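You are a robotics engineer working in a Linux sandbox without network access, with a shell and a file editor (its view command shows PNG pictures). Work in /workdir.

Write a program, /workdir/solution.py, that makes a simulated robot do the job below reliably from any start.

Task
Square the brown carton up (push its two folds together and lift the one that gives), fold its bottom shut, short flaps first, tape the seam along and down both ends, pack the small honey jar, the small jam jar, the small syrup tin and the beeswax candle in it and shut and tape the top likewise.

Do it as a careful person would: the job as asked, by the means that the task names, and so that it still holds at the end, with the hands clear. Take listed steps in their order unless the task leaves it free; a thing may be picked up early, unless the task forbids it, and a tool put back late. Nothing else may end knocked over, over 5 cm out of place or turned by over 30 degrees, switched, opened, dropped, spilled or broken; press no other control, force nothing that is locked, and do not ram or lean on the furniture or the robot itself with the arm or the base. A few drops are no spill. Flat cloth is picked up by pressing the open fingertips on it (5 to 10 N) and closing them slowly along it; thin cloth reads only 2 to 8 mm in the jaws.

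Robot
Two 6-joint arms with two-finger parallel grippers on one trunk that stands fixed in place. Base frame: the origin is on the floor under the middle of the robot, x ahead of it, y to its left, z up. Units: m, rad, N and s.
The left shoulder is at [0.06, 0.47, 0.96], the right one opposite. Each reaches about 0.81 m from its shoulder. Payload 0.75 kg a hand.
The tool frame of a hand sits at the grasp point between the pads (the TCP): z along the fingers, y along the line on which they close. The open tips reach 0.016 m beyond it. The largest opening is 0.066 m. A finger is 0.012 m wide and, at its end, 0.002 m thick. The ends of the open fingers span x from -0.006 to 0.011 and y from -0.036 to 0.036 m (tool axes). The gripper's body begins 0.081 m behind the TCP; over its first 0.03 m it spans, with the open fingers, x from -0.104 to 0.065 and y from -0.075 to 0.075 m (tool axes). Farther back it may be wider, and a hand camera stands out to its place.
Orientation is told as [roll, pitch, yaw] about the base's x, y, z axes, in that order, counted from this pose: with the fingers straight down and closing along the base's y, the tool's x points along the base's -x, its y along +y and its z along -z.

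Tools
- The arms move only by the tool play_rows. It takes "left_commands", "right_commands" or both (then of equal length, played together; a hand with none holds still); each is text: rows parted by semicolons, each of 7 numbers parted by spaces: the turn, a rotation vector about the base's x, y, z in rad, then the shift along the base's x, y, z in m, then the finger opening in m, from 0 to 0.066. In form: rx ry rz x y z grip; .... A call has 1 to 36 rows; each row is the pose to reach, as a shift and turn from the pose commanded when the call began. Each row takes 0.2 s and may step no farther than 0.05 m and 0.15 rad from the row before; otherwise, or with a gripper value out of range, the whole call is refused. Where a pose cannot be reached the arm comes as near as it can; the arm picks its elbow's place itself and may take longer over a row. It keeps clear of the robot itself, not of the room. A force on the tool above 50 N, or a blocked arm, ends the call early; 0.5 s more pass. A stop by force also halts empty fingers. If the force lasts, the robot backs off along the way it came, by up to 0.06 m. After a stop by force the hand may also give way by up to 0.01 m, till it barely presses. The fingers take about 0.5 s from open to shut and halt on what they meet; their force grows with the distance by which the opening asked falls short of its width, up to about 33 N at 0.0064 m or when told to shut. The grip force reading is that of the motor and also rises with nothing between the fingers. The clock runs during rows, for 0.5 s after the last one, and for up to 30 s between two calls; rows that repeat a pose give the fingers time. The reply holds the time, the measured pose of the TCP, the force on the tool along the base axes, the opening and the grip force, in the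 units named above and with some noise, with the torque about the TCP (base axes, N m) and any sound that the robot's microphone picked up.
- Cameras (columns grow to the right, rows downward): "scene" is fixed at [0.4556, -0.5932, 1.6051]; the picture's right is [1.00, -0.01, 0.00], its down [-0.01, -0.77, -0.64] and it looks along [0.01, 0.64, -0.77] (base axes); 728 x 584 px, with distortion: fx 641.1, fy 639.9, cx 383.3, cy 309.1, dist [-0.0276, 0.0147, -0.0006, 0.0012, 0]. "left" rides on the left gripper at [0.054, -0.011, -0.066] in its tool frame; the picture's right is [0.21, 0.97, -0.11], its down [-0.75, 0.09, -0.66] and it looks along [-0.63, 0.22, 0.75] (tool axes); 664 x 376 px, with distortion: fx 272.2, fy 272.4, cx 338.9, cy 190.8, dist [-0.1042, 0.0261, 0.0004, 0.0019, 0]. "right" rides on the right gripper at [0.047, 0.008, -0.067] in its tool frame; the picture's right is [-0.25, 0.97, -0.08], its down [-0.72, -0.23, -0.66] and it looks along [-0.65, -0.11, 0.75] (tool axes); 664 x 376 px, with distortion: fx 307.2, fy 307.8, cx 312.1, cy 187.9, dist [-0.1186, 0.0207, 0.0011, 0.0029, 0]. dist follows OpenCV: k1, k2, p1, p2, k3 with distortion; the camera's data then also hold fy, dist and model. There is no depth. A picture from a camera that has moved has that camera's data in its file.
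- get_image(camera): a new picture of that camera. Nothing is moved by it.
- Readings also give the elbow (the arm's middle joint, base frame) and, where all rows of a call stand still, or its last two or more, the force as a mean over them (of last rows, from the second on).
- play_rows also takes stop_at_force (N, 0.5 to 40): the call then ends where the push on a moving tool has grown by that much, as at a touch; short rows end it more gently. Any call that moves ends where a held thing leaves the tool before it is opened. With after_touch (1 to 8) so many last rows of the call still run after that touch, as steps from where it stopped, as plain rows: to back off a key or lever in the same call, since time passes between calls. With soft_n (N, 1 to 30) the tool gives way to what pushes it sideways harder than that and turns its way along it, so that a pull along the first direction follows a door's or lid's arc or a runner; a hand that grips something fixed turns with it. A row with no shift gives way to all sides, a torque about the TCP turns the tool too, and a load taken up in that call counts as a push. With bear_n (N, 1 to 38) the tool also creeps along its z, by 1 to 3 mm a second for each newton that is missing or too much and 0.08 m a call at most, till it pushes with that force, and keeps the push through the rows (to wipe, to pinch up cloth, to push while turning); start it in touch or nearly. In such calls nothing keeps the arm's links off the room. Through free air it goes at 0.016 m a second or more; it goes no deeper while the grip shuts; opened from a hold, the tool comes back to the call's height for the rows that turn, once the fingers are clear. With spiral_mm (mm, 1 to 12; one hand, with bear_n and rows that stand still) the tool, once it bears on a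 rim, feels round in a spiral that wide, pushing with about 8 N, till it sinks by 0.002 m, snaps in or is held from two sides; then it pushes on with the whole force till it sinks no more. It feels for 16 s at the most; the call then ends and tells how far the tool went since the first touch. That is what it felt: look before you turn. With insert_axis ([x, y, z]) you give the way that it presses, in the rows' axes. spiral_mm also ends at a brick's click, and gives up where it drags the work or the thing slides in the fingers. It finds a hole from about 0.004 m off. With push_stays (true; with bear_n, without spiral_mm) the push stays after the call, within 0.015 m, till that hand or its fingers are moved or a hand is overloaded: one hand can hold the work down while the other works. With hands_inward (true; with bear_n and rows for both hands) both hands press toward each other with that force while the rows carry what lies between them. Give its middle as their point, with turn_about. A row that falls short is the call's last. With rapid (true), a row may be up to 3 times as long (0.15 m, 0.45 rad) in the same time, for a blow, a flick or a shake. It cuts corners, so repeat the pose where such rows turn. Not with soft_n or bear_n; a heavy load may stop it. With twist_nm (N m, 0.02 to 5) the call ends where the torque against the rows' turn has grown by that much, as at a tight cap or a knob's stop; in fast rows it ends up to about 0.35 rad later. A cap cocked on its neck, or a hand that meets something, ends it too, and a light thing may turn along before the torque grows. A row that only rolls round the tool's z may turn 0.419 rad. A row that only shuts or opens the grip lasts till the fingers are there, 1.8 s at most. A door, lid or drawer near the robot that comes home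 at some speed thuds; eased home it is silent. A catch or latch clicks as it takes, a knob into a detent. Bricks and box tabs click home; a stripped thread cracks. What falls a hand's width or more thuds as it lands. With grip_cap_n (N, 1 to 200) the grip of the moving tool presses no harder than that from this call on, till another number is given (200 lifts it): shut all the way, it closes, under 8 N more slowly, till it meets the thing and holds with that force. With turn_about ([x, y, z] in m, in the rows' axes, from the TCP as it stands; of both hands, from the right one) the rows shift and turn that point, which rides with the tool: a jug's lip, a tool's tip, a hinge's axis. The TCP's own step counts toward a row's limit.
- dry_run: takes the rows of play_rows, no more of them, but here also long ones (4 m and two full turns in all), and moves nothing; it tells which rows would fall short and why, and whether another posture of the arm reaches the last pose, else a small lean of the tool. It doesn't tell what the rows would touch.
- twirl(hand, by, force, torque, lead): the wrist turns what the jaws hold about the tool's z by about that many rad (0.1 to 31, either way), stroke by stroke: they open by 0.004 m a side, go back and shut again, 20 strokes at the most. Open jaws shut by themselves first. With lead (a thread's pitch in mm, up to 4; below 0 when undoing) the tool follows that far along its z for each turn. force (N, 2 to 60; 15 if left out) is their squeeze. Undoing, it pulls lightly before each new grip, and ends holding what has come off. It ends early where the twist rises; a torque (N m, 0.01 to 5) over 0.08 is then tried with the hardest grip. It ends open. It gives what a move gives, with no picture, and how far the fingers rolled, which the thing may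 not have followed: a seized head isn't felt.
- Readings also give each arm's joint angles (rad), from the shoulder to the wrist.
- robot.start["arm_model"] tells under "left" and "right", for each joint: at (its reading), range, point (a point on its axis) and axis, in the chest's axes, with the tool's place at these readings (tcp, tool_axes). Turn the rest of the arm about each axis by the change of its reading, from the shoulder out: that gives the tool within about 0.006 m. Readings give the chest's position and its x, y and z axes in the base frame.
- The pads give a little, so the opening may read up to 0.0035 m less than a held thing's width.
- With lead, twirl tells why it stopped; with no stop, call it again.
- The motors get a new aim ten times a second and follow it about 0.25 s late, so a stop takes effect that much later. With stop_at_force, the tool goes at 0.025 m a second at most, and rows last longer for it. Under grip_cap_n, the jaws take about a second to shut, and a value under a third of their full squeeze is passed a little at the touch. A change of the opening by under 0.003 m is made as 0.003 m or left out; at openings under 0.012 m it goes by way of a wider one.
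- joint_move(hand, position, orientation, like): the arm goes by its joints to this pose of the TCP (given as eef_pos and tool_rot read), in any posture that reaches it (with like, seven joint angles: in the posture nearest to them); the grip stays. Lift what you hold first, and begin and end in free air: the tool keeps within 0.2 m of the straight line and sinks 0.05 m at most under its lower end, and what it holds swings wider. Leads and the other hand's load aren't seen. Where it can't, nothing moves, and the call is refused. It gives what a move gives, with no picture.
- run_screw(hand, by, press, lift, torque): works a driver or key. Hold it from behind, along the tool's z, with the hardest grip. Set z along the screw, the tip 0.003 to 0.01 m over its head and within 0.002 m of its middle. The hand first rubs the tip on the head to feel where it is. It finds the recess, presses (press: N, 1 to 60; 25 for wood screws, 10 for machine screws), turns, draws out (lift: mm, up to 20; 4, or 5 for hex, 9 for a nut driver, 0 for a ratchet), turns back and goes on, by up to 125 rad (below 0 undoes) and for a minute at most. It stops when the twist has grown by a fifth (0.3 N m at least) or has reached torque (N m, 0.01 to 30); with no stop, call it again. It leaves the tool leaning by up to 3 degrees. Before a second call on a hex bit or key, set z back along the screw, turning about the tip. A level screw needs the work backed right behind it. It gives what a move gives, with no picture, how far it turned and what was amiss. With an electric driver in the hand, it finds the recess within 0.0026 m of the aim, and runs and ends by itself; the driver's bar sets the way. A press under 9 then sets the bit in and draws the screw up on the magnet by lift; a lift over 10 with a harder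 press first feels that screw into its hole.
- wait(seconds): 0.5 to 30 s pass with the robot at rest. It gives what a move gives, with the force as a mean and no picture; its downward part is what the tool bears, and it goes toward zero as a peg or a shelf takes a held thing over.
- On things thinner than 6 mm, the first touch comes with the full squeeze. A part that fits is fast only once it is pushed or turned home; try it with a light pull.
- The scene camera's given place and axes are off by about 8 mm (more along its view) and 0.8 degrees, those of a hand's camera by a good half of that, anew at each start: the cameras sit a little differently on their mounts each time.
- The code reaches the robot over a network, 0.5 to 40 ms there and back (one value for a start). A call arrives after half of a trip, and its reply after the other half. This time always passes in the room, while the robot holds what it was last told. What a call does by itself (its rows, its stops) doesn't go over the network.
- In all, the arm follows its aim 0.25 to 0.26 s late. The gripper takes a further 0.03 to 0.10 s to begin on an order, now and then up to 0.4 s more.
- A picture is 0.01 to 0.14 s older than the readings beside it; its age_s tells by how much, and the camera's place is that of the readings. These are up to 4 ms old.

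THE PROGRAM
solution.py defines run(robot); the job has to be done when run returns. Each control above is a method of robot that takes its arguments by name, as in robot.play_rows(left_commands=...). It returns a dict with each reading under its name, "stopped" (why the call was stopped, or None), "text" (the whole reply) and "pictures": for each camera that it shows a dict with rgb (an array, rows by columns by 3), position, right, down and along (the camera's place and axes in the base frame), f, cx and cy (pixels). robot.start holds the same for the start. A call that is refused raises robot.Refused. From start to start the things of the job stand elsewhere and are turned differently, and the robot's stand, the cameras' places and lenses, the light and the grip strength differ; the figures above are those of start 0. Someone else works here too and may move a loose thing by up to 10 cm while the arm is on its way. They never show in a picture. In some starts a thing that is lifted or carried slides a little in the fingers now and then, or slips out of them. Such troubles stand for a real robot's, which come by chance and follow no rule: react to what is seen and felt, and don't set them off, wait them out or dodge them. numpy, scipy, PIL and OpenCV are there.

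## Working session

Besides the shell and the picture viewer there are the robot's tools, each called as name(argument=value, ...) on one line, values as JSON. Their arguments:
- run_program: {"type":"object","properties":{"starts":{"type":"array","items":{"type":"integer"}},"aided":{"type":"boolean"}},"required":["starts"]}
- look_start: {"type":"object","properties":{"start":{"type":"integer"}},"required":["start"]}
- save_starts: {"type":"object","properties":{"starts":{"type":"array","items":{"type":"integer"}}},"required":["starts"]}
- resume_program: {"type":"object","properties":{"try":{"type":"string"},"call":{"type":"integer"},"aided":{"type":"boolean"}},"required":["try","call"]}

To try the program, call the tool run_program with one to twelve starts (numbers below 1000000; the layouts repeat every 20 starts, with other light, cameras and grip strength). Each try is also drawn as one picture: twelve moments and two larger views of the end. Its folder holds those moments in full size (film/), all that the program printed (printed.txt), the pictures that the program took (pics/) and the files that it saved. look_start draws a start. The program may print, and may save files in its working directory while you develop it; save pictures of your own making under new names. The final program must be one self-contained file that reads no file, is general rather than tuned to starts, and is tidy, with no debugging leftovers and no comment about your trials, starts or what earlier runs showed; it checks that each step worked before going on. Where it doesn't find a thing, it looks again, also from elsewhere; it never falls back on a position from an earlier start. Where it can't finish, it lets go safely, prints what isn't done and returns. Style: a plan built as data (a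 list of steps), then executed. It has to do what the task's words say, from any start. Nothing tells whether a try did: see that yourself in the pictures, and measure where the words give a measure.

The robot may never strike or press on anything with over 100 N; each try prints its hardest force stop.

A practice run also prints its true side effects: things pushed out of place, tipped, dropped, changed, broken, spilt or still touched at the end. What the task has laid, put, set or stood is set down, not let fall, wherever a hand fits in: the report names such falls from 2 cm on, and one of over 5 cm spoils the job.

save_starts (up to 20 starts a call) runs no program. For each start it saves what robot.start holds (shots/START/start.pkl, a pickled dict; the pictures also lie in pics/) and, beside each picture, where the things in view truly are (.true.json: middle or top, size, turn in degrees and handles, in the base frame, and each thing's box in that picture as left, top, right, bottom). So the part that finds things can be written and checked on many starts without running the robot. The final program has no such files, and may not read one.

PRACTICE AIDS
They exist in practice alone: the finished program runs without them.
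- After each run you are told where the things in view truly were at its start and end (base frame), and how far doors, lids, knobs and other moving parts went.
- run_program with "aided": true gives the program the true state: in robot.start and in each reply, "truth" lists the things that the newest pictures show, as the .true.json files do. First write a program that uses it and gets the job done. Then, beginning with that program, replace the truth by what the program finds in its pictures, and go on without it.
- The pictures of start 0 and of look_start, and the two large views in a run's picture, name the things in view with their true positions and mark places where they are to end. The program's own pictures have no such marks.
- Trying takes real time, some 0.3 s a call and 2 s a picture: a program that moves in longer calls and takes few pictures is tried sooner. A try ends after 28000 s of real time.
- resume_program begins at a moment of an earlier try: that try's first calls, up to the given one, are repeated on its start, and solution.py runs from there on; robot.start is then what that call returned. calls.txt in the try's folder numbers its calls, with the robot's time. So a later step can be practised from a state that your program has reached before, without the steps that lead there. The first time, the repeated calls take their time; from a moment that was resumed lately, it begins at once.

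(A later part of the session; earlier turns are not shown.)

```bash
cd /workdir/dev; wc -l p*.py dj.py; cat p7_job.py
```

```text
   304 p0_core.py
    73 p1_sight.py
   152 p2_flat.py
   314 p3_things.py
   184 p4_carton.py
    87 p5_robot.py
   322 p6_work.py
   623 p7_job.py
    50 p8_plan.py
    14 plot.py
   120 dj.py
  2243 total


# ---------------------------------------------------------------- the job

# Where the carton is worked on: the azimuth of its seam and the y of its middle.
MIDWAY, ACROSS, ASLANT = (90, 0.0), (90, -0.04), (133, -0.07)
# For each try at the flat carton: the push on its folds, and how much higher than usual the left and the right hand meet them.
SQUEEZES = ((22, -0.001, 0), (26, -0.002, 0.002), (26, 0, -0.002), (30, -0.003, 0), (30, 0.001, 0.003))
# The posture in which the right wrist bends through to its other side, with the gun hanging nose down.
GUN_UP = vec(0.0, -0.05, 1.85, 0, 0.3, -0.5)
GUN_READY = GUN_UP * (1, 1, 1, 1, -1, 1)
# Places in the carton that the left short flap passes when it is folded in.
SLOTS = ((0.034, -0.07), (-0.03, -0.052), (0.036, 0.003), (-0.034, 0.011))


def path_of(arm, beats):
    return [point for beat in beats.values() for point in beat.get(arm, ())]


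def apart(frame, other):
    """How far the carton's ends move from one frame to the other."""
    return max(norm(frame @ end - other @ end) for end in (Y * HALF_LENGTH, Y * -HALF_LENGTH))


def standing(frame, shear=0.0, on_flaps=True):
    carton = Carton(np.r_[frame.p, rad(heading(frame.R[:, 0]))])
    carton.shear[0], carton.on_flaps = rad(shear), on_flaps
    return carton


class Job(Worker):

    def __init__(self, robot):
        super().__init__(robot)
        self.packed, self.give, self.tape_aim = {}, 0.0, 0.0
        self.views, self.inspected = [], None

    def workplace(self, azimuth, y):
        """A frame on the table for the carton, its seam at this azimuth, as near to the robot as the table's edge allows."""
        for x in np.arange(0.41, 0.53, 0.005):
            frame = Pose((x, y, self.level), spin(Z, azimuth - 90))
            if self.table.distance(frame @ ring(0.095, -0.1)).max() < 0:
                break
        return frame

    def squaring(self, x, stop_turn=0, pry_turn=0, pry_tilt=32):
        """The moves that open the flat carton out; x is where along the folds the hands work."""
        left, right = self.arms
        frame = self.flat.frame @ Pose(X * x)

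        def stop(y, z):
            return frame @ Pose((0, y, z), aim(-90 + stop_turn, 42, -90))

        def pry(y, z, angle=0):
            return frame @ Pose((0, y, z), aim(90 + pry_turn, np.interp(angle, (55, 116), (32, pry_tilt)), 90)) @ Pose(Y * OPEN / 2)

        def lift(*stages):
            return [pry(-0.12 - radius * math.cos(rad(angle)), CARD + radius * math.sin(rad(angle)), angle) for angle, radius in stages]

        return {"ready": {left: [(stop(0.127, 0.03), 0.0)], right: [(pry(-0.296, 0.03), OPEN)]},
                "down": {left: [stop(0.127, 0.002)], right: [pry(-0.296, 0.0102)]},
                "touch": {left: [stop(0.122, 0.002)], right: [pry(-0.289, 0.0102)]},
                "crack": {left: [stop(0.122, 0.002)], right: lift((8, 0.169), (16, 0.169), (24, 0.169))},
                "lift": {left: [stop(0.123, 0.002)], right: lift((40, 0.169), (55, 0.169))},
                "erect": {left: [stop(0.125, 0.001)], right: lift((70, 0.16), (82, 0.159), (96, 0.158))},
                "give way": {left: [stop(0.155, 0.04), (stop(0.27, 0.12), OPEN)]},
                "overbend": {right: lift((106, 0.157), (116, 0.157), (125, 0.159), (131, 0.161), (131, 0.161), (131, 0.161),
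                                         (122, 0.17), (109, 0.176), (96, 0.18), (88, 0.21))}}

    def crack_open(self, beats, force, *rises):
        """Pushes the folds together at the level of their creases and lifts the right one, if it gives."""
        left, right = self.arms

        def squeeze(name, push):
            inward = unit(beats[name][right][-1] @ (Y * -OPEN / 2) - beats[name][left][-1].p)
            self.go({arm: [arm.pressing(pose, (inward * arm.side - Z * 0.18) * push) + Z * trims[arm] for pose in path + path[-1:]]
                     for arm, path in beats[name].items()}, step=0.007); self.say(name, F=self.flat.frame)
            return ((left.pose.p - right.pose @ (Y * -OPEN / 2)) @ self.flat.frame.R)[1:]

        trims = dict(zip(self.arms, rises))
        for name, push in [("down", 0)] * 2 + [("touch", 0)] * 2:
            squeeze(name, push)
            for arm, rise in zip(self.arms, rises):
                trims[arm] += 0.8 * (beats[name][arm][0].p[2] + rise - arm.pose.p[2])
        squeeze("touch", 4)
        span = norm(squeeze("touch", force))
        if abs(span - 0.411) > 0.01:
            raise Trouble("a hand has missed its fold")
        given = span - norm(squeeze("crack", force)); note("span %.4f given %.4f" % (span, given))
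        if given < 0.003:
            squeeze("touch", 7)
            squeeze("down", 0)
            raise Trouble("the fold does not give")
        if given > 0.022 or abs(norm(squeeze("lift", 7) - (0.24, 0)) - 0.171) > 0.009:
            raise Trouble("a hand has slipped off its fold")

    def square_up(self):
        left, right = self.arms
        if self.attempt:
            views, self.carton = self.look("scene"), None
            for arm, place in itertools.product(self.arms, (*HIGH_LOOKS[:3], REST)):
                self.travel(arm, mirrored(arm, *place), OPEN)
                views += self.look(arm)
            self.find_flat(views, 100)
        x, *pry = self.easiest(right, lambda x, *pry: path_of(right, self.squaring(x, 0, *pry)),
                               variants((0, -0.025, 0.025), (0, 12, -12, 24, -24), (32, 45, 58)))
        stop = self.easiest(left, lambda *stop: path_of(left, self.squaring(x, *stop)), variants((0, 12, -12, 24, 36)))
        beats = self.squaring(x, *stop, *pry)
        self.make_room({arm: path_of(arm, beats) for arm in self.arms},
                       np.c_[self.flat.frame @ stroke((-0.12, 0.12, 0.02), (0.12, 0.12, 0.02), 16), [0.02] * 16])
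        self.mark("parked")
        for arm, [(pose, opening)] in beats["ready"].items():
            self.travel(arm, pose, opening)
        self.crack_open(beats, *SQUEEZES[self.attempt])
        flat, self.flat.place = self.flat.frame, None
        for name, beat in list(beats.items())[5:]:
            self.go(beat, step=0.03 if name == "give way" else 0.014); self.say(name, F=flat)
        self.carton = standing(flat @ Pose(Y * -0.049), -25)
        self.carton.lying = True

    def working_room(self):
        """Balls that cover the table where the carton is worked on."""
        spots = lattice(np.linspace(-0.07, 0.07, 4), np.linspace(-0.17, 0.17, 8), [0.04]).reshape(-1, 3)
        frames = [self.workplace(azimuth, y) for azimuth, y in stroke(MIDWAY, ASLANT, 3)]
        return np.vstack([np.c_[frame @ spots, np.full(len(spots), 0.045)] for frame in frames]
                         + [self.sweep(arm, path)[1] for arm, path in self.flipping(frames[0], frames[0]).items()])

    def make_room(self, paths, *more):
        """Sets aside what stands in the way of the hands' paths, of more balls or of later work."""
        wanted = np.vstack([self.sweep(arm, path)[1] for arm, path in paths.items()] + [self.working_room(), *more])
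        for item in self.in_the_way(wanted):
            if item is not self.gun:
                self.set_aside(item, wanted)

    def track(self, views):
        """Fits the model of the carton to the views; tells whether they show it."""
        fit, carton = fit_carton(self.carton, views, 4)
        if fit < 0.6 or apart(carton.frame, self.carton.frame) > 0.035:
            fit, carton = max((fit, carton), fit_carton(self.carton, views, 11), key=lambda result: result[0])
        if fit > 0.48:
            self.carton = carton
        self.fit = fit
        return fit > 0.48

    def inspect(self, *arms):
        """Looks at the carton, each hand toward its own end wall, and brings the model of it up to date."""
        if self.inspected == self.reply["clock"]:
            return
        target, self.views = self.carton.frame @ (Z * 0.015), []
        for distance, spread, pitch in ((0.38, 38, 45), (0.43, 55, 60)):
            for arm in arms or self.arms:
                inward = heading(self.carton.frame.R[:, 1] * -arm.side)
                self.views += self.look_at(arm, target, distance, np.clip(heading(target - arm.shoulder), inward - spread, inward + spread), pitch)
            self.views += self.look("scene")
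            if self.track(self.views):
                self.inspected = self.reply["clock"]
                return
        raise Trouble("the carton is not to be seen as it should be")

    def expect(self, shear, *flaps):
        """Checks that the carton is no more out of square than that, and that each flap's angle is within its range."""
        self.inspect(*(arm for arm in self.arms if not arm.has_card))
        if abs(deg(self.carton.shear[0])) > shear:
            raise Trouble("the carton is not square")
        for name, angle, (low, high) in zip(("far", "left", "near", "right"), np.degrees(self.carton.flaps), flaps):
            if not low <= angle <= high:
                raise Trouble(f"the {name} flap stands at {angle:.0f} degrees")

    def work(self, paths, tag, step=0.012):
        self.go({arm: path + path[-1:] for arm, path in paths.items()}, step=step, turn=0.1); self.peek(tag)

    def pinch(self, arm, pose, opening, *then):
        self.travel(arm, backed(pose, 0.05), opening)
        self.go({arm: [pose, pose, *then] + [0.0] * 4}, step=0.015); self.say("pinch %.4f" % arm.width, [arm], F=self.carton.frame)
        if not arm.has_card:
            raise Trouble("the fingers missed the flap")

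    def let_go(self, arm):
        self.go({arm: [0.03] * 3 + [backed(arm.goal, 0.05)]}, step=0.02)

    def stand_up(self):
        """Takes the lying carton by its upper bottom flap and tips it onto its top flaps; the hand keeps hold of it."""
        self.inspect()
        right, lying = self.right, self.carton
        foot = lying.hinge(2)[0] - Z * (2 * HALF_HEIGHT + FLAP)

        def tipping(tilt, y, azimuth):
            grip = Pose(lying.on_flap(0, 0, FLAP - 0.028, 0, -0.04) - foot, aim(90, tilt))
            start = Pose(lying.frame @ foot, table_frame(lying.place).R)
            end = self.workplace(azimuth, y) @ Pose(foot * (1, 1, 0) - lying.skew)
            path = [start.blend(end, share) @ Pose(Z * lift, spin(Y, angle - 90)) @ grip for angle, share, lift in
                    ((20, 0, 0), (35, 0.2, 0.02), (50, 0.55, 0.02), (65, 0.9, 0.015), (75, 1.05, 0.008), (83, 1.03, 0.002), (90, 1, 0))]
            astride = Pose(lying.frame @ (grip.p + foot), path[0].R)
            return [backed(astride, 0.05), astride, *path, backed(path[-1], 0.05)]

        tilt, y, azimuth = self.easiest(right, tipping, variants((20, 10, 30, 0), (-0.04, -0.06, -0.09, -0.12), (100, 90)))
        _, astride, raised, *path, _ = tipping(tilt, y, azimuth)
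        self.pinch(right, astride, OPEN, 0.016, 0.016, raised)
        self.carton = standing(self.workplace(azimuth, y) @ Pose(lying.skew * -0.65), deg(lying.shear[0]) * 0.65)
        try:
            self.work({right: path}, "tipped")
            self.inspect(self.left)
        except Trouble:
            self.carton = lying
            raise

    def bending(self, arm, side, path, extra=0.0):
        """Aims that move the fingertips along the path over a flap with the push that its crease takes."""
        frame = self.carton.frame
        return [arm.pressing(pose, frame.R @ self.carton.resistance(side, frame.inv() @ pose.p, extra)) for pose in path]

    def against(self, arm, hold, side, path):
        """Aims that keep the pinching hand at its hold while the other one bends a flap along the path."""
        frame = self.carton.frame
        return [arm.pressing(hold, frame.R @ self.carton.resistance(side, frame.inv() @ pose.p) * (-0.7, -0.7, 0)) for pose in path]

    def drag(self, target, again):
        """Draws the carton over the table to the target frame by a long flap; the fuller it is, the more it trails the hand.

        The nearer hand is preferred, and when it is done again, the one whose end has stayed behind.
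        """
        def preference(arm):
            end = Y * HALF_LENGTH * arm.side
            return -norm(start @ end - target @ end) if again else norm(arm.shoulder - start.p)

        carton, start = self.carton, self.carton.frame
        shares = np.linspace(0, 1 + 0.005 * len(self.packed) / max(apart(start, target), 0.06), 6)
        for arm, side in itertools.product(sorted(self.arms, key=preference), (2, 0)):
            def dragging(tilt, roll):
                path = [start.blend(target, share) @ carton.grip(side, deg(carton.flaps[side]), arm.side, tilt, roll) for share in (*shares, 1)]
                return [backed(path[0], 0.05), *path, backed(path[-1], 0.05)]

            others = [solid for number, solid in enumerate(carton.solids()) if number != 4 + side]
            choices = [choice for choice in variants((30, 40, 20, 50, 60), (0, 180)) if gap(hand_balls(dragging(*choice)[1], 0.03), others) > 0]
            with contextlib.suppress(Trouble):
                _, *path, _ = dragging(*self.easiest(arm, dragging, choices))
                break
        else:
            raise Trouble("no hand can draw the carton to its workplace")
        self.pinch(arm, path[0], 0.03); note("easiest", "packing - drag d")
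        carton.place = np.r_[target.p[:2], self.level, rad(heading(target.R[:, 0]))]
        self.work({arm: path}, "dragged", 0.01)
        self.let_go(arm)

    def bring(self, station, leeway):
        """Makes sure that the carton stands near enough to a workplace."""
        target = standing(self.workplace(*station), 0, self.carton.on_flaps).frame
        for again in range(4):
            self.inspect()
            if apart(self.carton.frame, target) < leeway + 0.003 * again:
                return
            self.drag(target, again)
        raise Trouble("the carton does not stay at its workplace")

    def fold_first(self):
        """With the right hand holding the far flap, pushes the carton square and folds the left short flap so far in that it stays down."""
        left, right = self.arms
        if not right.has_card:
            self.bring(ACROSS, 0.03)

            def gripped(tilt):
                pose = self.carton.frame @ self.carton.grip(0, deg(self.carton.flaps[0]), -1, tilt)
                return [backed(pose, 0.05), pose]

            self.pinch(right, gripped(*self.easiest(right, gripped, variants((20, 30, 40, 48))))[1], 0.05)
        self.inspect(left)
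        clearance = 0.03 + HALF_WIDTH * abs(math.tan(self.carton.shear[0]))
        carton, hold = standing(table_frame(self.carton.place) @ Pose(self.carton.skew), 0, self.carton.on_flaps), right.goal
        carton.flaps = self.carton.flaps

        def push(angle, off=0.003):
< truncated lines 285-379 >
...ags in the jaws when it is lifted; now that it hangs, a left fingertip pushes it back by its side plate."""
        left, right = self.arms
        self.travel(right, self.gun_at(top, 0.03, 0.09, 20))
        held = self.held[right][1]

        def nudge(turn, tilt):
            return [Pose(right.pose @ held @ self.gun.sagged(angle) @ self.gun.plate, top.R @ aim(turn, tilt)) for angle in (55, 40, 25, 10, 0)]

        first, *path = nudge(*self.easiest(left, nudge, variants((-130, -120), (75, 85, 65))))
        self.travel(left, first, 0.0); self.gunsay("sagged", top)
        self.work({left: path}, "nudged", 0.01)
        self.settle({left: path[-1]}); self.gunsay("straight", top); self.peek("settled")
        self.go({left: [backed(path[-2], 0.06)]})
        right.bulk, self.held[right], self.give = carried(self.gun.balls, held), (self.gun, held, right.width), 0.0

    def gun_at(self, top, y, z, lean):
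        """The hand's pose that has the roller's axis at (y, z) over the seam, the handle leading by the lean."""
        nose_down = spin(-X, lean) @ np.column_stack([-Z, -Y, -X])
        return top @ Pose((self.tape_aim, y, z), nose_down) @ Pose(-self.gun.roller) @ self.held[self.right][1].inv()

    def roller_over(self, top):
        return top.inv() @ self.right.pose @ self.held[self.right][1] @ self.gun.roller

    def shift_gun(self, give, slide=0.0):
        """Takes note that the gun stands turned in the jaws by that much; it walks out of them a little as it turns."""
        gun, held, width = self.held[self.right]
        turn, self.give, pivot = give - self.give, give, held.inv().p
        self.held[self.right] = gun, held @ Pose(pivot, spin(Z, turn)) @ Pose(X * (slide + 0.00027 * abs(turn)) - pivot), width

    def roll(self, top, stations, push=np.zeros(3)):
        """Takes the roller through the stations (y, z, lean) with a push; tells whether tape was heard to come off the roll.

        A push on a wall may turn the gun in the jaws; how far shows in how much they are pried apart.
        """
        right = self.right
        _, held, width = self.held[right]
        path = [right.pressing(self.gun_at(top, *station), top.R @ push, held @ self.gun.roller) for station in stations]
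        self.heard = ""
        self.go({right: path + path[-1:]}, step=0.008, turn=0.07)
        self.shift_gun(math.copysign(np.interp(right.width - width, (0.0002, 0.001, 0.0042, 0.0083, 0.014), (0, 5, 16, 23.5, 32)), -stations[-1][0])); self.gunsay("roll", top)
        return "rip" in self.heard

    def run_wall(self, top, stations, heeded):
        """Rolls along an end wall, at so many first stations pressing just hard enough to hear the tape take; returns at which y."""
        force, inward = 4.5, Y * -np.sign(stations[0, 0])
        for number, station in enumerate(stations):
            for _ in range(9):
                give = self.give
                if self.roll(top, [station], inward * force) or force > 8 or number >= heeded:
                    break
                force += 2 * (abs(self.give - give) < 2)
        felt = self.roller_over(top)[1]
        self.shift_gun(0)
        return felt

    def lay_tape(self):
        """Lays one strip up the right end wall, along the seam and down the left end wall, and tears it off."""
        left, right = self.arms
        self.inspect(left)
        top, end = self.carton.frame @ Pose(Z * (HALF_HEIGHT + CARD / 2)), HALF_LENGTH + 0.014

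        def astride(turn, tilt):
            return [top @ Pose((0, 0.02, z), aim(-90 + turn, tilt)) for z in (0.075, 0.02, 0.002)]

        def behind(tilt):
            return [top @ Pose((x, y, z), aim(-130, tilt)) for x, y, z in ((0.15, 0.06, 0.05), (0.035, -0.02, 0.03), (0.03, -0.02, 0.002))]

        self.straighten_gun(top)
        self.travel(right, self.gun_at(top, -end - 0.04, -0.03, -50))
        over, lower, hold = astride(*self.easiest(left, astride, variants((0, -12), (45, 38, 30))))
        self.travel(left, over, OPEN)
        self.work({left: [lower, (hold, 0.04), left.pressing(hold, Z * -22)]}, "held")
        self.carton.flaps[:] = rad(90); self.mark("start")
        wall = self.run_wall(top, stroke((-end, -0.036, -50), (-end, -0.002, -50), 3), 1)
        top = top @ Pose(Y * np.clip(wall + end, -0.003, 0.012))
        self.roll(top, [(-end - 0.012, 0.012, -45), (-end + 0.003, 0.036, -20), (-0.107, 0.034, 0)])
        self.roll(top, [(-0.107, 0.012, 0)], Z * -8)
        if self.roller_over(top)[2] < 0.002:
            raise Trouble("the roller has missed the top")
        self.shift_gun(self.give, self.roller_over(top)[2] - 0.012)
        self.roll(top, stroke((-0.107, 0.012, 0), (-0.04, 0.012, 0), 3), Z * -8)
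        aside, lower, hold_again = behind(*self.easiest(left, behind, variants((45, 52, 38, 60))))
        self.go({left: [hold, over, (aside, 0.0)]}, step=0.02)
        self.roll(top, stroke((-0.04, 0.012, 0), (0.12, 0.012, 28), 7), Z * -8)
        top = top @ Pose(Z * np.clip(self.roller_over(top)[2] - 0.012, -0.01, 0.003))
        self.roll(top, [(0.124, 0.036, 35), (end, 0.038, 60), (end + 0.015, 0.01, 65), (end + 0.012, -0.009, 65)])
        self.work({left: [lower, hold_again, left.pressing(hold_again, Z * -22)]}, "again", step=0.02)
        self.run_wall(top, stroke((end, -0.007, 65), (end, -0.046, 65), 3), 3)
        self.roll(top, [(0.16, -0.046, 60), (0.17, -0.04, 30), (0.17, 0.07, 30)])
        self.go({left: [hold_again, lower, aside]}, step=0.02)

    def tape(self):
        if not self.attempt:
            self.tape_aim = 0.005
        if self.right not in self.held:
            self.bring(ASLANT, 0.06 if self.carton.taped else 0.025); self.mark("aslant")
            self.travel(self.left, mirrored(self.left, *REST))
            self.take_gun(); self.mark("gun")
        self.lay_tape()
        self.carton.taped = True; self.mark("laid")
        self.return_gun()

    def check_tape(self):
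        """Checks that tape lies over the whole seam and down both ends; if it lies to one side, a next strip is aimed better."""
        self.inspect()
        taped, shown = tape_seen(self.carton, self.views)
        self.tape_aim -= np.sum(taped * ACROSS_SEAM) / max(taped.sum(), 60); note("tape", "".join(".#"[int(a)] if b else " " for a, b in zip(taped[:, 12], shown[:, 12])), "aim %.4f" % self.tape_aim)
        taped, shown = taped[:, len(ACROSS_SEAM) // 2], shown[:, len(ACROSS_SEAM) // 2]
        self.carton.taped = taped.mean() > 0.3
        if (shown & ~taped).any() or taped.mean() < 0.7:
            raise Trouble("the tape has gaps")

    # ------------------------------------------------------------ turning over and packing

    def flipping(self, start, end):
        """The paths on which the level fingers clamp the end walls, lift the carton and roll it half a turn."""
        stages = [(start, 0.109, 0, 0.03), (start, 0.109, 0, 0), *((start.blend(end, turn / 180), 0.195, turn, 0) for turn in range(0, 181, 15)),
                  (end, 0.082, 180, 0), (end, 0.092, 180, 0.025)]
        return {arm: [foot @ Pose((0, arm.side * (HALF_LENGTH + 0.002 + off), height),
                                  aim(-90 * arm.side, 90 if turn < 180 else 86, 180 + arm.side * (turn - 25)))
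                      for foot, height, turn, off in stages] for arm in self.arms}

    def carry(self, paths, opening, force, carton):
        """Clamps the carton between both hands at the paths' second poses and lets go of it at their last but one."""
        self.make_room(paths)
        for arm, path in paths.items():
            self.travel(arm, path[0], opening)
        self.settle({arm: path[0] for arm, path in paths.items()}, 0.003, 1)
        inward = [unit(b.p - a.p) for a, b in zip(paths[self.left], paths[self.right])][1:]
        self.work({arm: [path[1], arm.pressing(path[1], inward[0] * arm.side * force)] for arm, path in paths.items()}, "clamped")
        self.carton = carton
        self.work({arm: [arm.pressing(pose, way * arm.side * force) for pose, way in zip(path[1:-1], inward)] for arm, path in paths.items()}, "carried")
        self.go({arm: path[-2:] for arm, path in paths.items()}, step=0.01)

    def turn_over(self):
        """Swivels the carton between the hands till both can clamp it, and rolls it onto its taped bottom."""
        self.inspect()
        if heading(self.carton.frame.R[:, 1]) > 100:
            start, paths = self.carton.frame, {}
            for arm in self.arms:
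                def swivelling(tilt, lean):
                    hand = spin(-Y, lean) @ aim(-90 * arm.side, tilt)
                    return [start.blend(Pose(start.p), share) @ Pose((0, arm.side * (HALF_LENGTH + out), 0.018), hand)
                            for share, out in ((0, 0.03), *((i / 4, 0.006) for i in range(5)), (1, 0.03))]

                paths[arm] = swivelling(*self.easiest(arm, swivelling, variants((52, 42, 32), (0, 15, -15, 30))))
            swivelled = copy.deepcopy(self.carton)
            swivelled.place[3] = 0
            self.carry(paths, OPEN, 0, swivelled)
            self.inspect(); self.mark("across")
        end = self.workplace(*MIDWAY)
        self.carry(self.flipping(table_frame(self.carton.place), end), 0.05, 10, standing(end, 0, False))

    def flare(self):
        """Bends both long flaps a little outward, so that a hand passes between them."""
        self.bring(ACROSS, 0.06)
        carton, paths = self.carton, {}
        for arm, side in zip(self.arms, (2, 0)):
            def flaring(tilt, turn):
                stages = [(angle, 0.066) for angle in (deg(carton.flaps[side]) + 22, -10, -36, -36, 5)] + [(10, 0.11)]
                return [carton.frame @ Pose(carton.on_flap(side, *stage, -0.004), aim(turn - 90 * arm.side, tilt)) for stage in stages]

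            paths[arm] = flaring(*self.easiest(arm, flaring, variants((38, 30, 44), (0, -15, -30))))
            self.travel(arm, paths[arm][0], 0.0)
        self.work(paths, "flared")
        carton.flaps[LONG_FLAPS] = rad(-11)

    def packing(self, item, limit=4.0):
        """A grasp of the item, and a frame in a free slot at which that hand can set it down."""
        floor = self.carton.frame @ Pose(Z * (1.5 * CARD - HALF_HEIGHT))
        walls = self.carton.solids()
        others = [part.solid(floor @ place) for other, place in self.packed.items() for part in other.parts]
        slots = [slot for slot in SLOTS[:2 if len(self.packed) < 2 else 4] if all(norm(place.p[:2] - slot) > 0.03 for place in self.packed.values())]
        kinds = {(arm, *grip.R[2].round(2), width): (cost, arm, grip, width) for cost, arm, grip, width in self.grasps(item)[::-1]}
        options = []
        for (cost, arm, grip, width), slot, azimuth in itertools.product(kinds.values(), slots, range(0, 360, 15)):
            place = Pose((*slot, 0), spin(Z, azimuth - heading(grip.R[:, 2])))
            pose = floor @ place @ grip
            slack = min(ease(arm, pose + Z * rise) for rise in (0, 0.1, 0.21))
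            if slack > 0.04 and gap(carried(item.balls, floor @ place), others) > 0:
                balls = np.vstack([hand_balls(pose + Z * rise, width + 0.008) for rise in np.arange(0, 0.1, 0.015)])
                strain = arm.strain(arm.joints(pose + Z * 0.21))
                tightness = 200 * max(0, 0.016 - gap(balls, walls)) + 30 * max(0, 0.005 - gap(balls, others)) + 3 * max(0, strain - 8.1)
                if tightness < limit:
                    options.append((cost + tightness + max(0, 0.3 - slack), (gap(balls, walls), gap(balls, others), strain / 100), arm, grip, width, floor, place))
        if not options:
            raise Trouble(f"no hand gets the {item.name} into the carton")
        best = min(options, key=lambda option: option[0])
        limit == 4 and note("easiest", "packing %.1f" % best[0], ints(vec(*best[1]) * 1000), best[2].name, ints(best[6].p * 1000))
        return best[2:]

    def shift_for(self, plan, side):
        """Leaves the carton where it is or draws it to where the plan works out, toward that side if it can; tells whether it does."""
        here = self.carton.place
        for y in (None, *vec(0.06, 0.09, 0.02, -0.02, -0.06, -0.09) * side):
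            station = (90, y) if y else None
            if station:
                self.carton.place = np.r_[self.workplace(*station).p, 0]
            try:
                plan()
            except Trouble:
                continue
            finally:
                self.carton.place = here
            if station:
                self.bring(station, 0.02)
            return True
        return False

    def pack(self, item):
        side = np.sign(item.place[1])
        self.inspect()
        if not any(self.shift_for(lambda: self.packing(item, limit), side) for limit in (1.2, 2.2)):
            wanted = np.c_[[self.workplace(90, 0.09 * side).p, item.frame.p], (0.15, 0.02)]
            self.shift_for(lambda: self.parking(item, wanted), -side)
            self.set_aside(item, wanted)
            self.shift_for(lambda: self.packing(item, 2.2), side)
        arm, _, _, floor, place = self.pick(item, lambda: self.packing(item))
        pose = floor @ place @ self.held[arm][1].inv()
        self.travel(self.other(arm), mirrored(self.other(arm), *REST))
        self.travel(arm, pose + Z * 0.21)
        self.go({arm: [pose + Z * 0.09] * 2}, step=0.02)
        self.settle({arm: pose + Z * 0.09}, 0.002, 2)
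        self.put(arm, floor @ place)
        self.packed[item], item.place = place, None; self.mark("put")
        self.views = self.look(arm)
        self.go({arm: [pose + Z * 0.18]})

    def check_packed(self, item):
        """Checks that the item is to be seen in the carton."""
        self.inspect()

    def back_off(self, arm):
        """Takes all push off the hand, lets go of card, and draws the hand back or up from what it touches."""
        def room(shift):
            return [gap(hand_balls(arm.pose + shift * share, arm.width), self.obstacles()) for share in (0, 0.25, 0.5, 0.75, 1)]

        self.go({arm: [arm.pose] + [0.03] * 3 * arm.has_card})
        shift = max(arm.pose.R[:, 2] * -0.045 + Z * 0.01, Z * 0.05, key=lambda shift: sum(room(shift)))
        if room(shift)[0] < 0.01:
            self.go({arm: [arm.pose + shift]}, step=0.015)

    def clear_hands(self):
        """Sets down what the hands hold, looks for what they have lost and brings them to rest."""
        lost = {arm: self.held[arm] for arm in self.emptied()}
        for arm, (thing, held, _) in lost.items():
            thing.place = np.r_[(arm.pose @ held).p[:2], self.level, 0]
            self.empty(arm)
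        for arm in self.arms:
            with contextlib.suppress(Trouble):
                self.back_off(arm)
            if arm is self.right:
                self.return_gun()
            if arm in self.held:
                self.set_down(arm, self.held[arm][0].home)
            if arm in lost:
                self.seek(lost[arm][0], arm)
            self.travel(arm, mirrored(arm, *REST), OPEN)
```

```bash
cd /workdir/dev; sed -n 283,381p p7_job.py; cat p8_plan.py
```

```text
        carton.flaps[1] = rad(84)
        self.let_go(right)

    def fold_long(self):
        """The left hand turns the far flap over the short ones, which the right hand presses down by turns; then the near flap follows."""
        left, right = self.arms
        self.bring(ACROSS, 0.05); self.mark("across")
        carton = self.carton
        frame = carton.frame

        def gripped(tilt, *angles):
            return [frame @ carton.grip(0, angle, 1, tilt, 180) for angle in angles or (0, 25, 50, 74)]

        def short(side, angle, reach, x=0.013):
            return frame @ Pose(carton.on_flap(side, angle, reach, 0.003) + X * x, spin(X, 16) @ spin(-Y, 15) @ aim(-25, 0))

        def far(turn, tilt):
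            return [frame @ Pose(carton.on_flap(0, angle, 0.045, off, -0.02), aim(turn, tilt)) for angle, off in ((72, 0.05), (72, 0.003), (90, 0.003))]

        def near(turn, tilt):
            return [frame @ Pose(carton.on_flap(2, angle, np.interp(angle, (45, 90), (0.068, 0.052)), 0.003), aim(turn, tilt))
                    for angle in np.linspace(deg(carton.flaps[2]) - 15, 90, 8)]

        tilt, = self.easiest(left, gripped, variants((62, 70, 55)))
        hold, = gripped(tilt, deg(carton.flaps[0]))
        self.pinch(left, hold, 0.04)
        first, *path = [short(3, angle, np.interp(angle, (30, 70), (0.056, 0.066)), 0.045) for angle in np.linspace(deg(carton.flaps[3]) - 30, 96, 7)]
        self.travel(right, first, 0.0)
        path.append(short(3, 96, 0.06))
        self.work({right: self.bending(right, 3, path), left: self.against(left, hold, 3, path)}, "short held")
        self.work({left: gripped(tilt, 12, 24)}, "far 20")
        for side, angle in ((1, 40), (3, 52)):
            self.work({right: [short(4 - side, 55, 0.072), short(side, 55, 0.072), right.pressing(short(side, 92, 0.072), Z * -4)]}, "short held")
            self.work({left: gripped(tilt, angle - 7, angle)}, "far 40")
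        self.go({right: [backed(short(3, 92, 0.072), 0.11)]})
        self.work({left: gripped(tilt, 60, 74)}, "far 75")
        carton.flaps[[0, 1, 3]] = np.radians([72, 88, 88])
        over, *flat = far(*self.easiest(right, far, variants((103, 90, 115), (38, 45, 30))))
        self.travel(right, over)
        self.work({right: [flat[0], right.pressing(flat[0], Z * -5)]}, "taken")
        self.work({left: [(*gripped(tilt, 70), 0.012)] * 2 + [backed(*gripped(tilt, 70), 0.06)]}, "left out", 0.015)
        self.work({right: [right.pressing(flat[1], Z * -22)]}, "far 90")
        carton.flaps[[0, 1, 3]] = rad(90)
        first, *path = near(*self.easiest(left, near, variants((-40, -25, -55), (36, 28, 20))))
        self.travel(left, first, 0.0)
        self.work({left: self.bending(left, 2, path[:3])}, "near 30")
        self.work({left: self.bending(left, 2, path[3:]) + [left.pressing(path[-1], Z * -9)]}, "near 90")
        self.go({left: [path[-1] + Z * 0.085], right: [flat[1], flat[1] + Z * 0.085]}, step=0.015)
        carton.flaps[:] = np.radians([50, 87, 50, 87]); self.peek("folded")

    # ------------------------------------------------------------ taping

    def take_gun(self):
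        right = self.right

        def grasp():
            ways = [way[1:] for way in self.grasps(self.gun) if way[1] is right]
            if not ways:
                raise Trouble("the right hand cannot get at the tape gun")
            return ways[0]

        self.pick(self.gun, grasp)
        self.go({right: [self.hoisted()]}, step=0.01)
        self.travel(right, right.place(GUN_UP))
        self.swing(right, right.place(GUN_READY), GUN_READY)

    def return_gun(self):
        right = self.right
        if right.q[4] < 0:
            self.travel(right, right.place(GUN_READY))
            self.swing(right, right.place(GUN_UP), GUN_UP)
        if self.gun.place is None:
            self.shift_gun(0)
            self.travel(right, self.hoisted()); self.gunsay("hoisted %.4f" % (right.width - self.held[right][2]), Pose())
            self.put(right, self.gun.home)

    def hoisted(self):
        """The hand's pose so high over the gun's place that its nose is free however it sags; from now on the arm allows for that."""
        right, held, home = self.right, self.held[self.right][1], self.gun.home
        right.bulk = np.vstack([carried(self.gun.balls, held @ self.gun.sagged(angle)) for angle in (0, 22, 45)])
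        return home @ held.inv() + (Z * 0.17 + (right.shoulder - home.p) * (0.06, 0.06, 0))

    def straighten_gun(self, top):
        """The heavy gun sags in the jaws when it is lifted; now that it hangs, a left fingertip pushes it back by its side plate."""
        left, right = self.arms
        self.travel(right, self.gun_at(top, 0.03, 0.09, 20))
        held = self.held[right][1]

        def nudge(turn, tilt):
            return [Pose(right.pose @ held @ self.gun.sagged(angle) @ self.gun.plate, top.R @ aim(turn, tilt)) for angle in (55, 40, 25, 10, 0)]

        first, *path = nudge(*self.easiest(left, nudge, variants((-130, -120), (75, 85, 65))))
        self.travel(left, first, 0.0); self.gunsay("sagged", top)
        self.work({left: path}, "nudged", 0.01)
        self.settle({left: path[-1]}); self.gunsay("straight", top); self.peek("settled")
        self.go({left: [backed(path[-2], 0.06)]})
        right.bulk, self.held[right], self.give = carried(self.gun.balls, held), (self.gun, held, right.width), 0.0

    def gun_at(self, top, y, z, lean):


# ---------------------------------------------------------------- the plan

Step = collections.namedtuple("Step", "name act check tries", defaults=(None, 3))
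# Ranges of a flap's angle.
UP, OUT, HALF_DOWN, DOWN_IN = (-45, 30), (-45, 3), (32, 100), (68, 140)


def make_plan(job):
    def shutting(face):
        return [Step(f"fold the {face}'s first short flap", job.fold_first, partial(job.expect, 6, UP, DOWN_IN, UP)),
                Step(f"fold the {face}'s other flaps", job.fold_long, partial(job.expect, 6, HALF_DOWN, DOWN_IN, HALF_DOWN, DOWN_IN)),
                Step(f"tape the {face}", job.tape, job.check_tape)]

    return [Step("find the carton, the things and the tape gun", job.survey),
            Step("square the carton up", job.square_up, partial(job.expect, 60), len(SQUEEZES)),
            Step("stand the carton bottom up", job.stand_up, partial(job.expect, 50)),
            *shutting("bottom"),
            Step("turn the carton over", job.turn_over, partial(job.expect, 8, UP, UP, UP, UP)),
            Step("bend the top's long flaps out", job.flare, partial(job.expect, 8, OUT, UP, OUT, UP)),
            *(Step(f"pack the {item.name}", partial(job.pack, item), partial(job.check_packed, item)) for item in job.items),
            *shutting("top"),
            Step("take the hands clear", job.clear_hands)]


def succeeds(job, name, *actions):
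    """Runs the actions till one of them fails, and tells what went wrong."""
    try:
        for action in filter(None, actions):
            action()
    except (Trouble, job.robot.Refused) as trouble:
        print(f"Could not {name}: {trouble}"); note("TROUBLE", name, [f.lineno for f in traceback.extract_tb(trouble.__traceback__)][1:-1], str(trouble)[:90])
        return False
    return True


def carry_out(job, step):
    for job.attempt in range(step.tries):
        if succeeds(job, step.name, step.act, step.check):
            return True
        if not any(succeeds(job, "take the hands clear", job.clear_hands) for _ in range(3)):
            break
    return False


def run(robot):
    job = Job(robot)
    undone = list(itertools.dropwhile(partial(carry_out, job), make_plan(job)))
    print("Not done: " + "; ".join(step.name for step in undone) if undone else "The job is done.")
```

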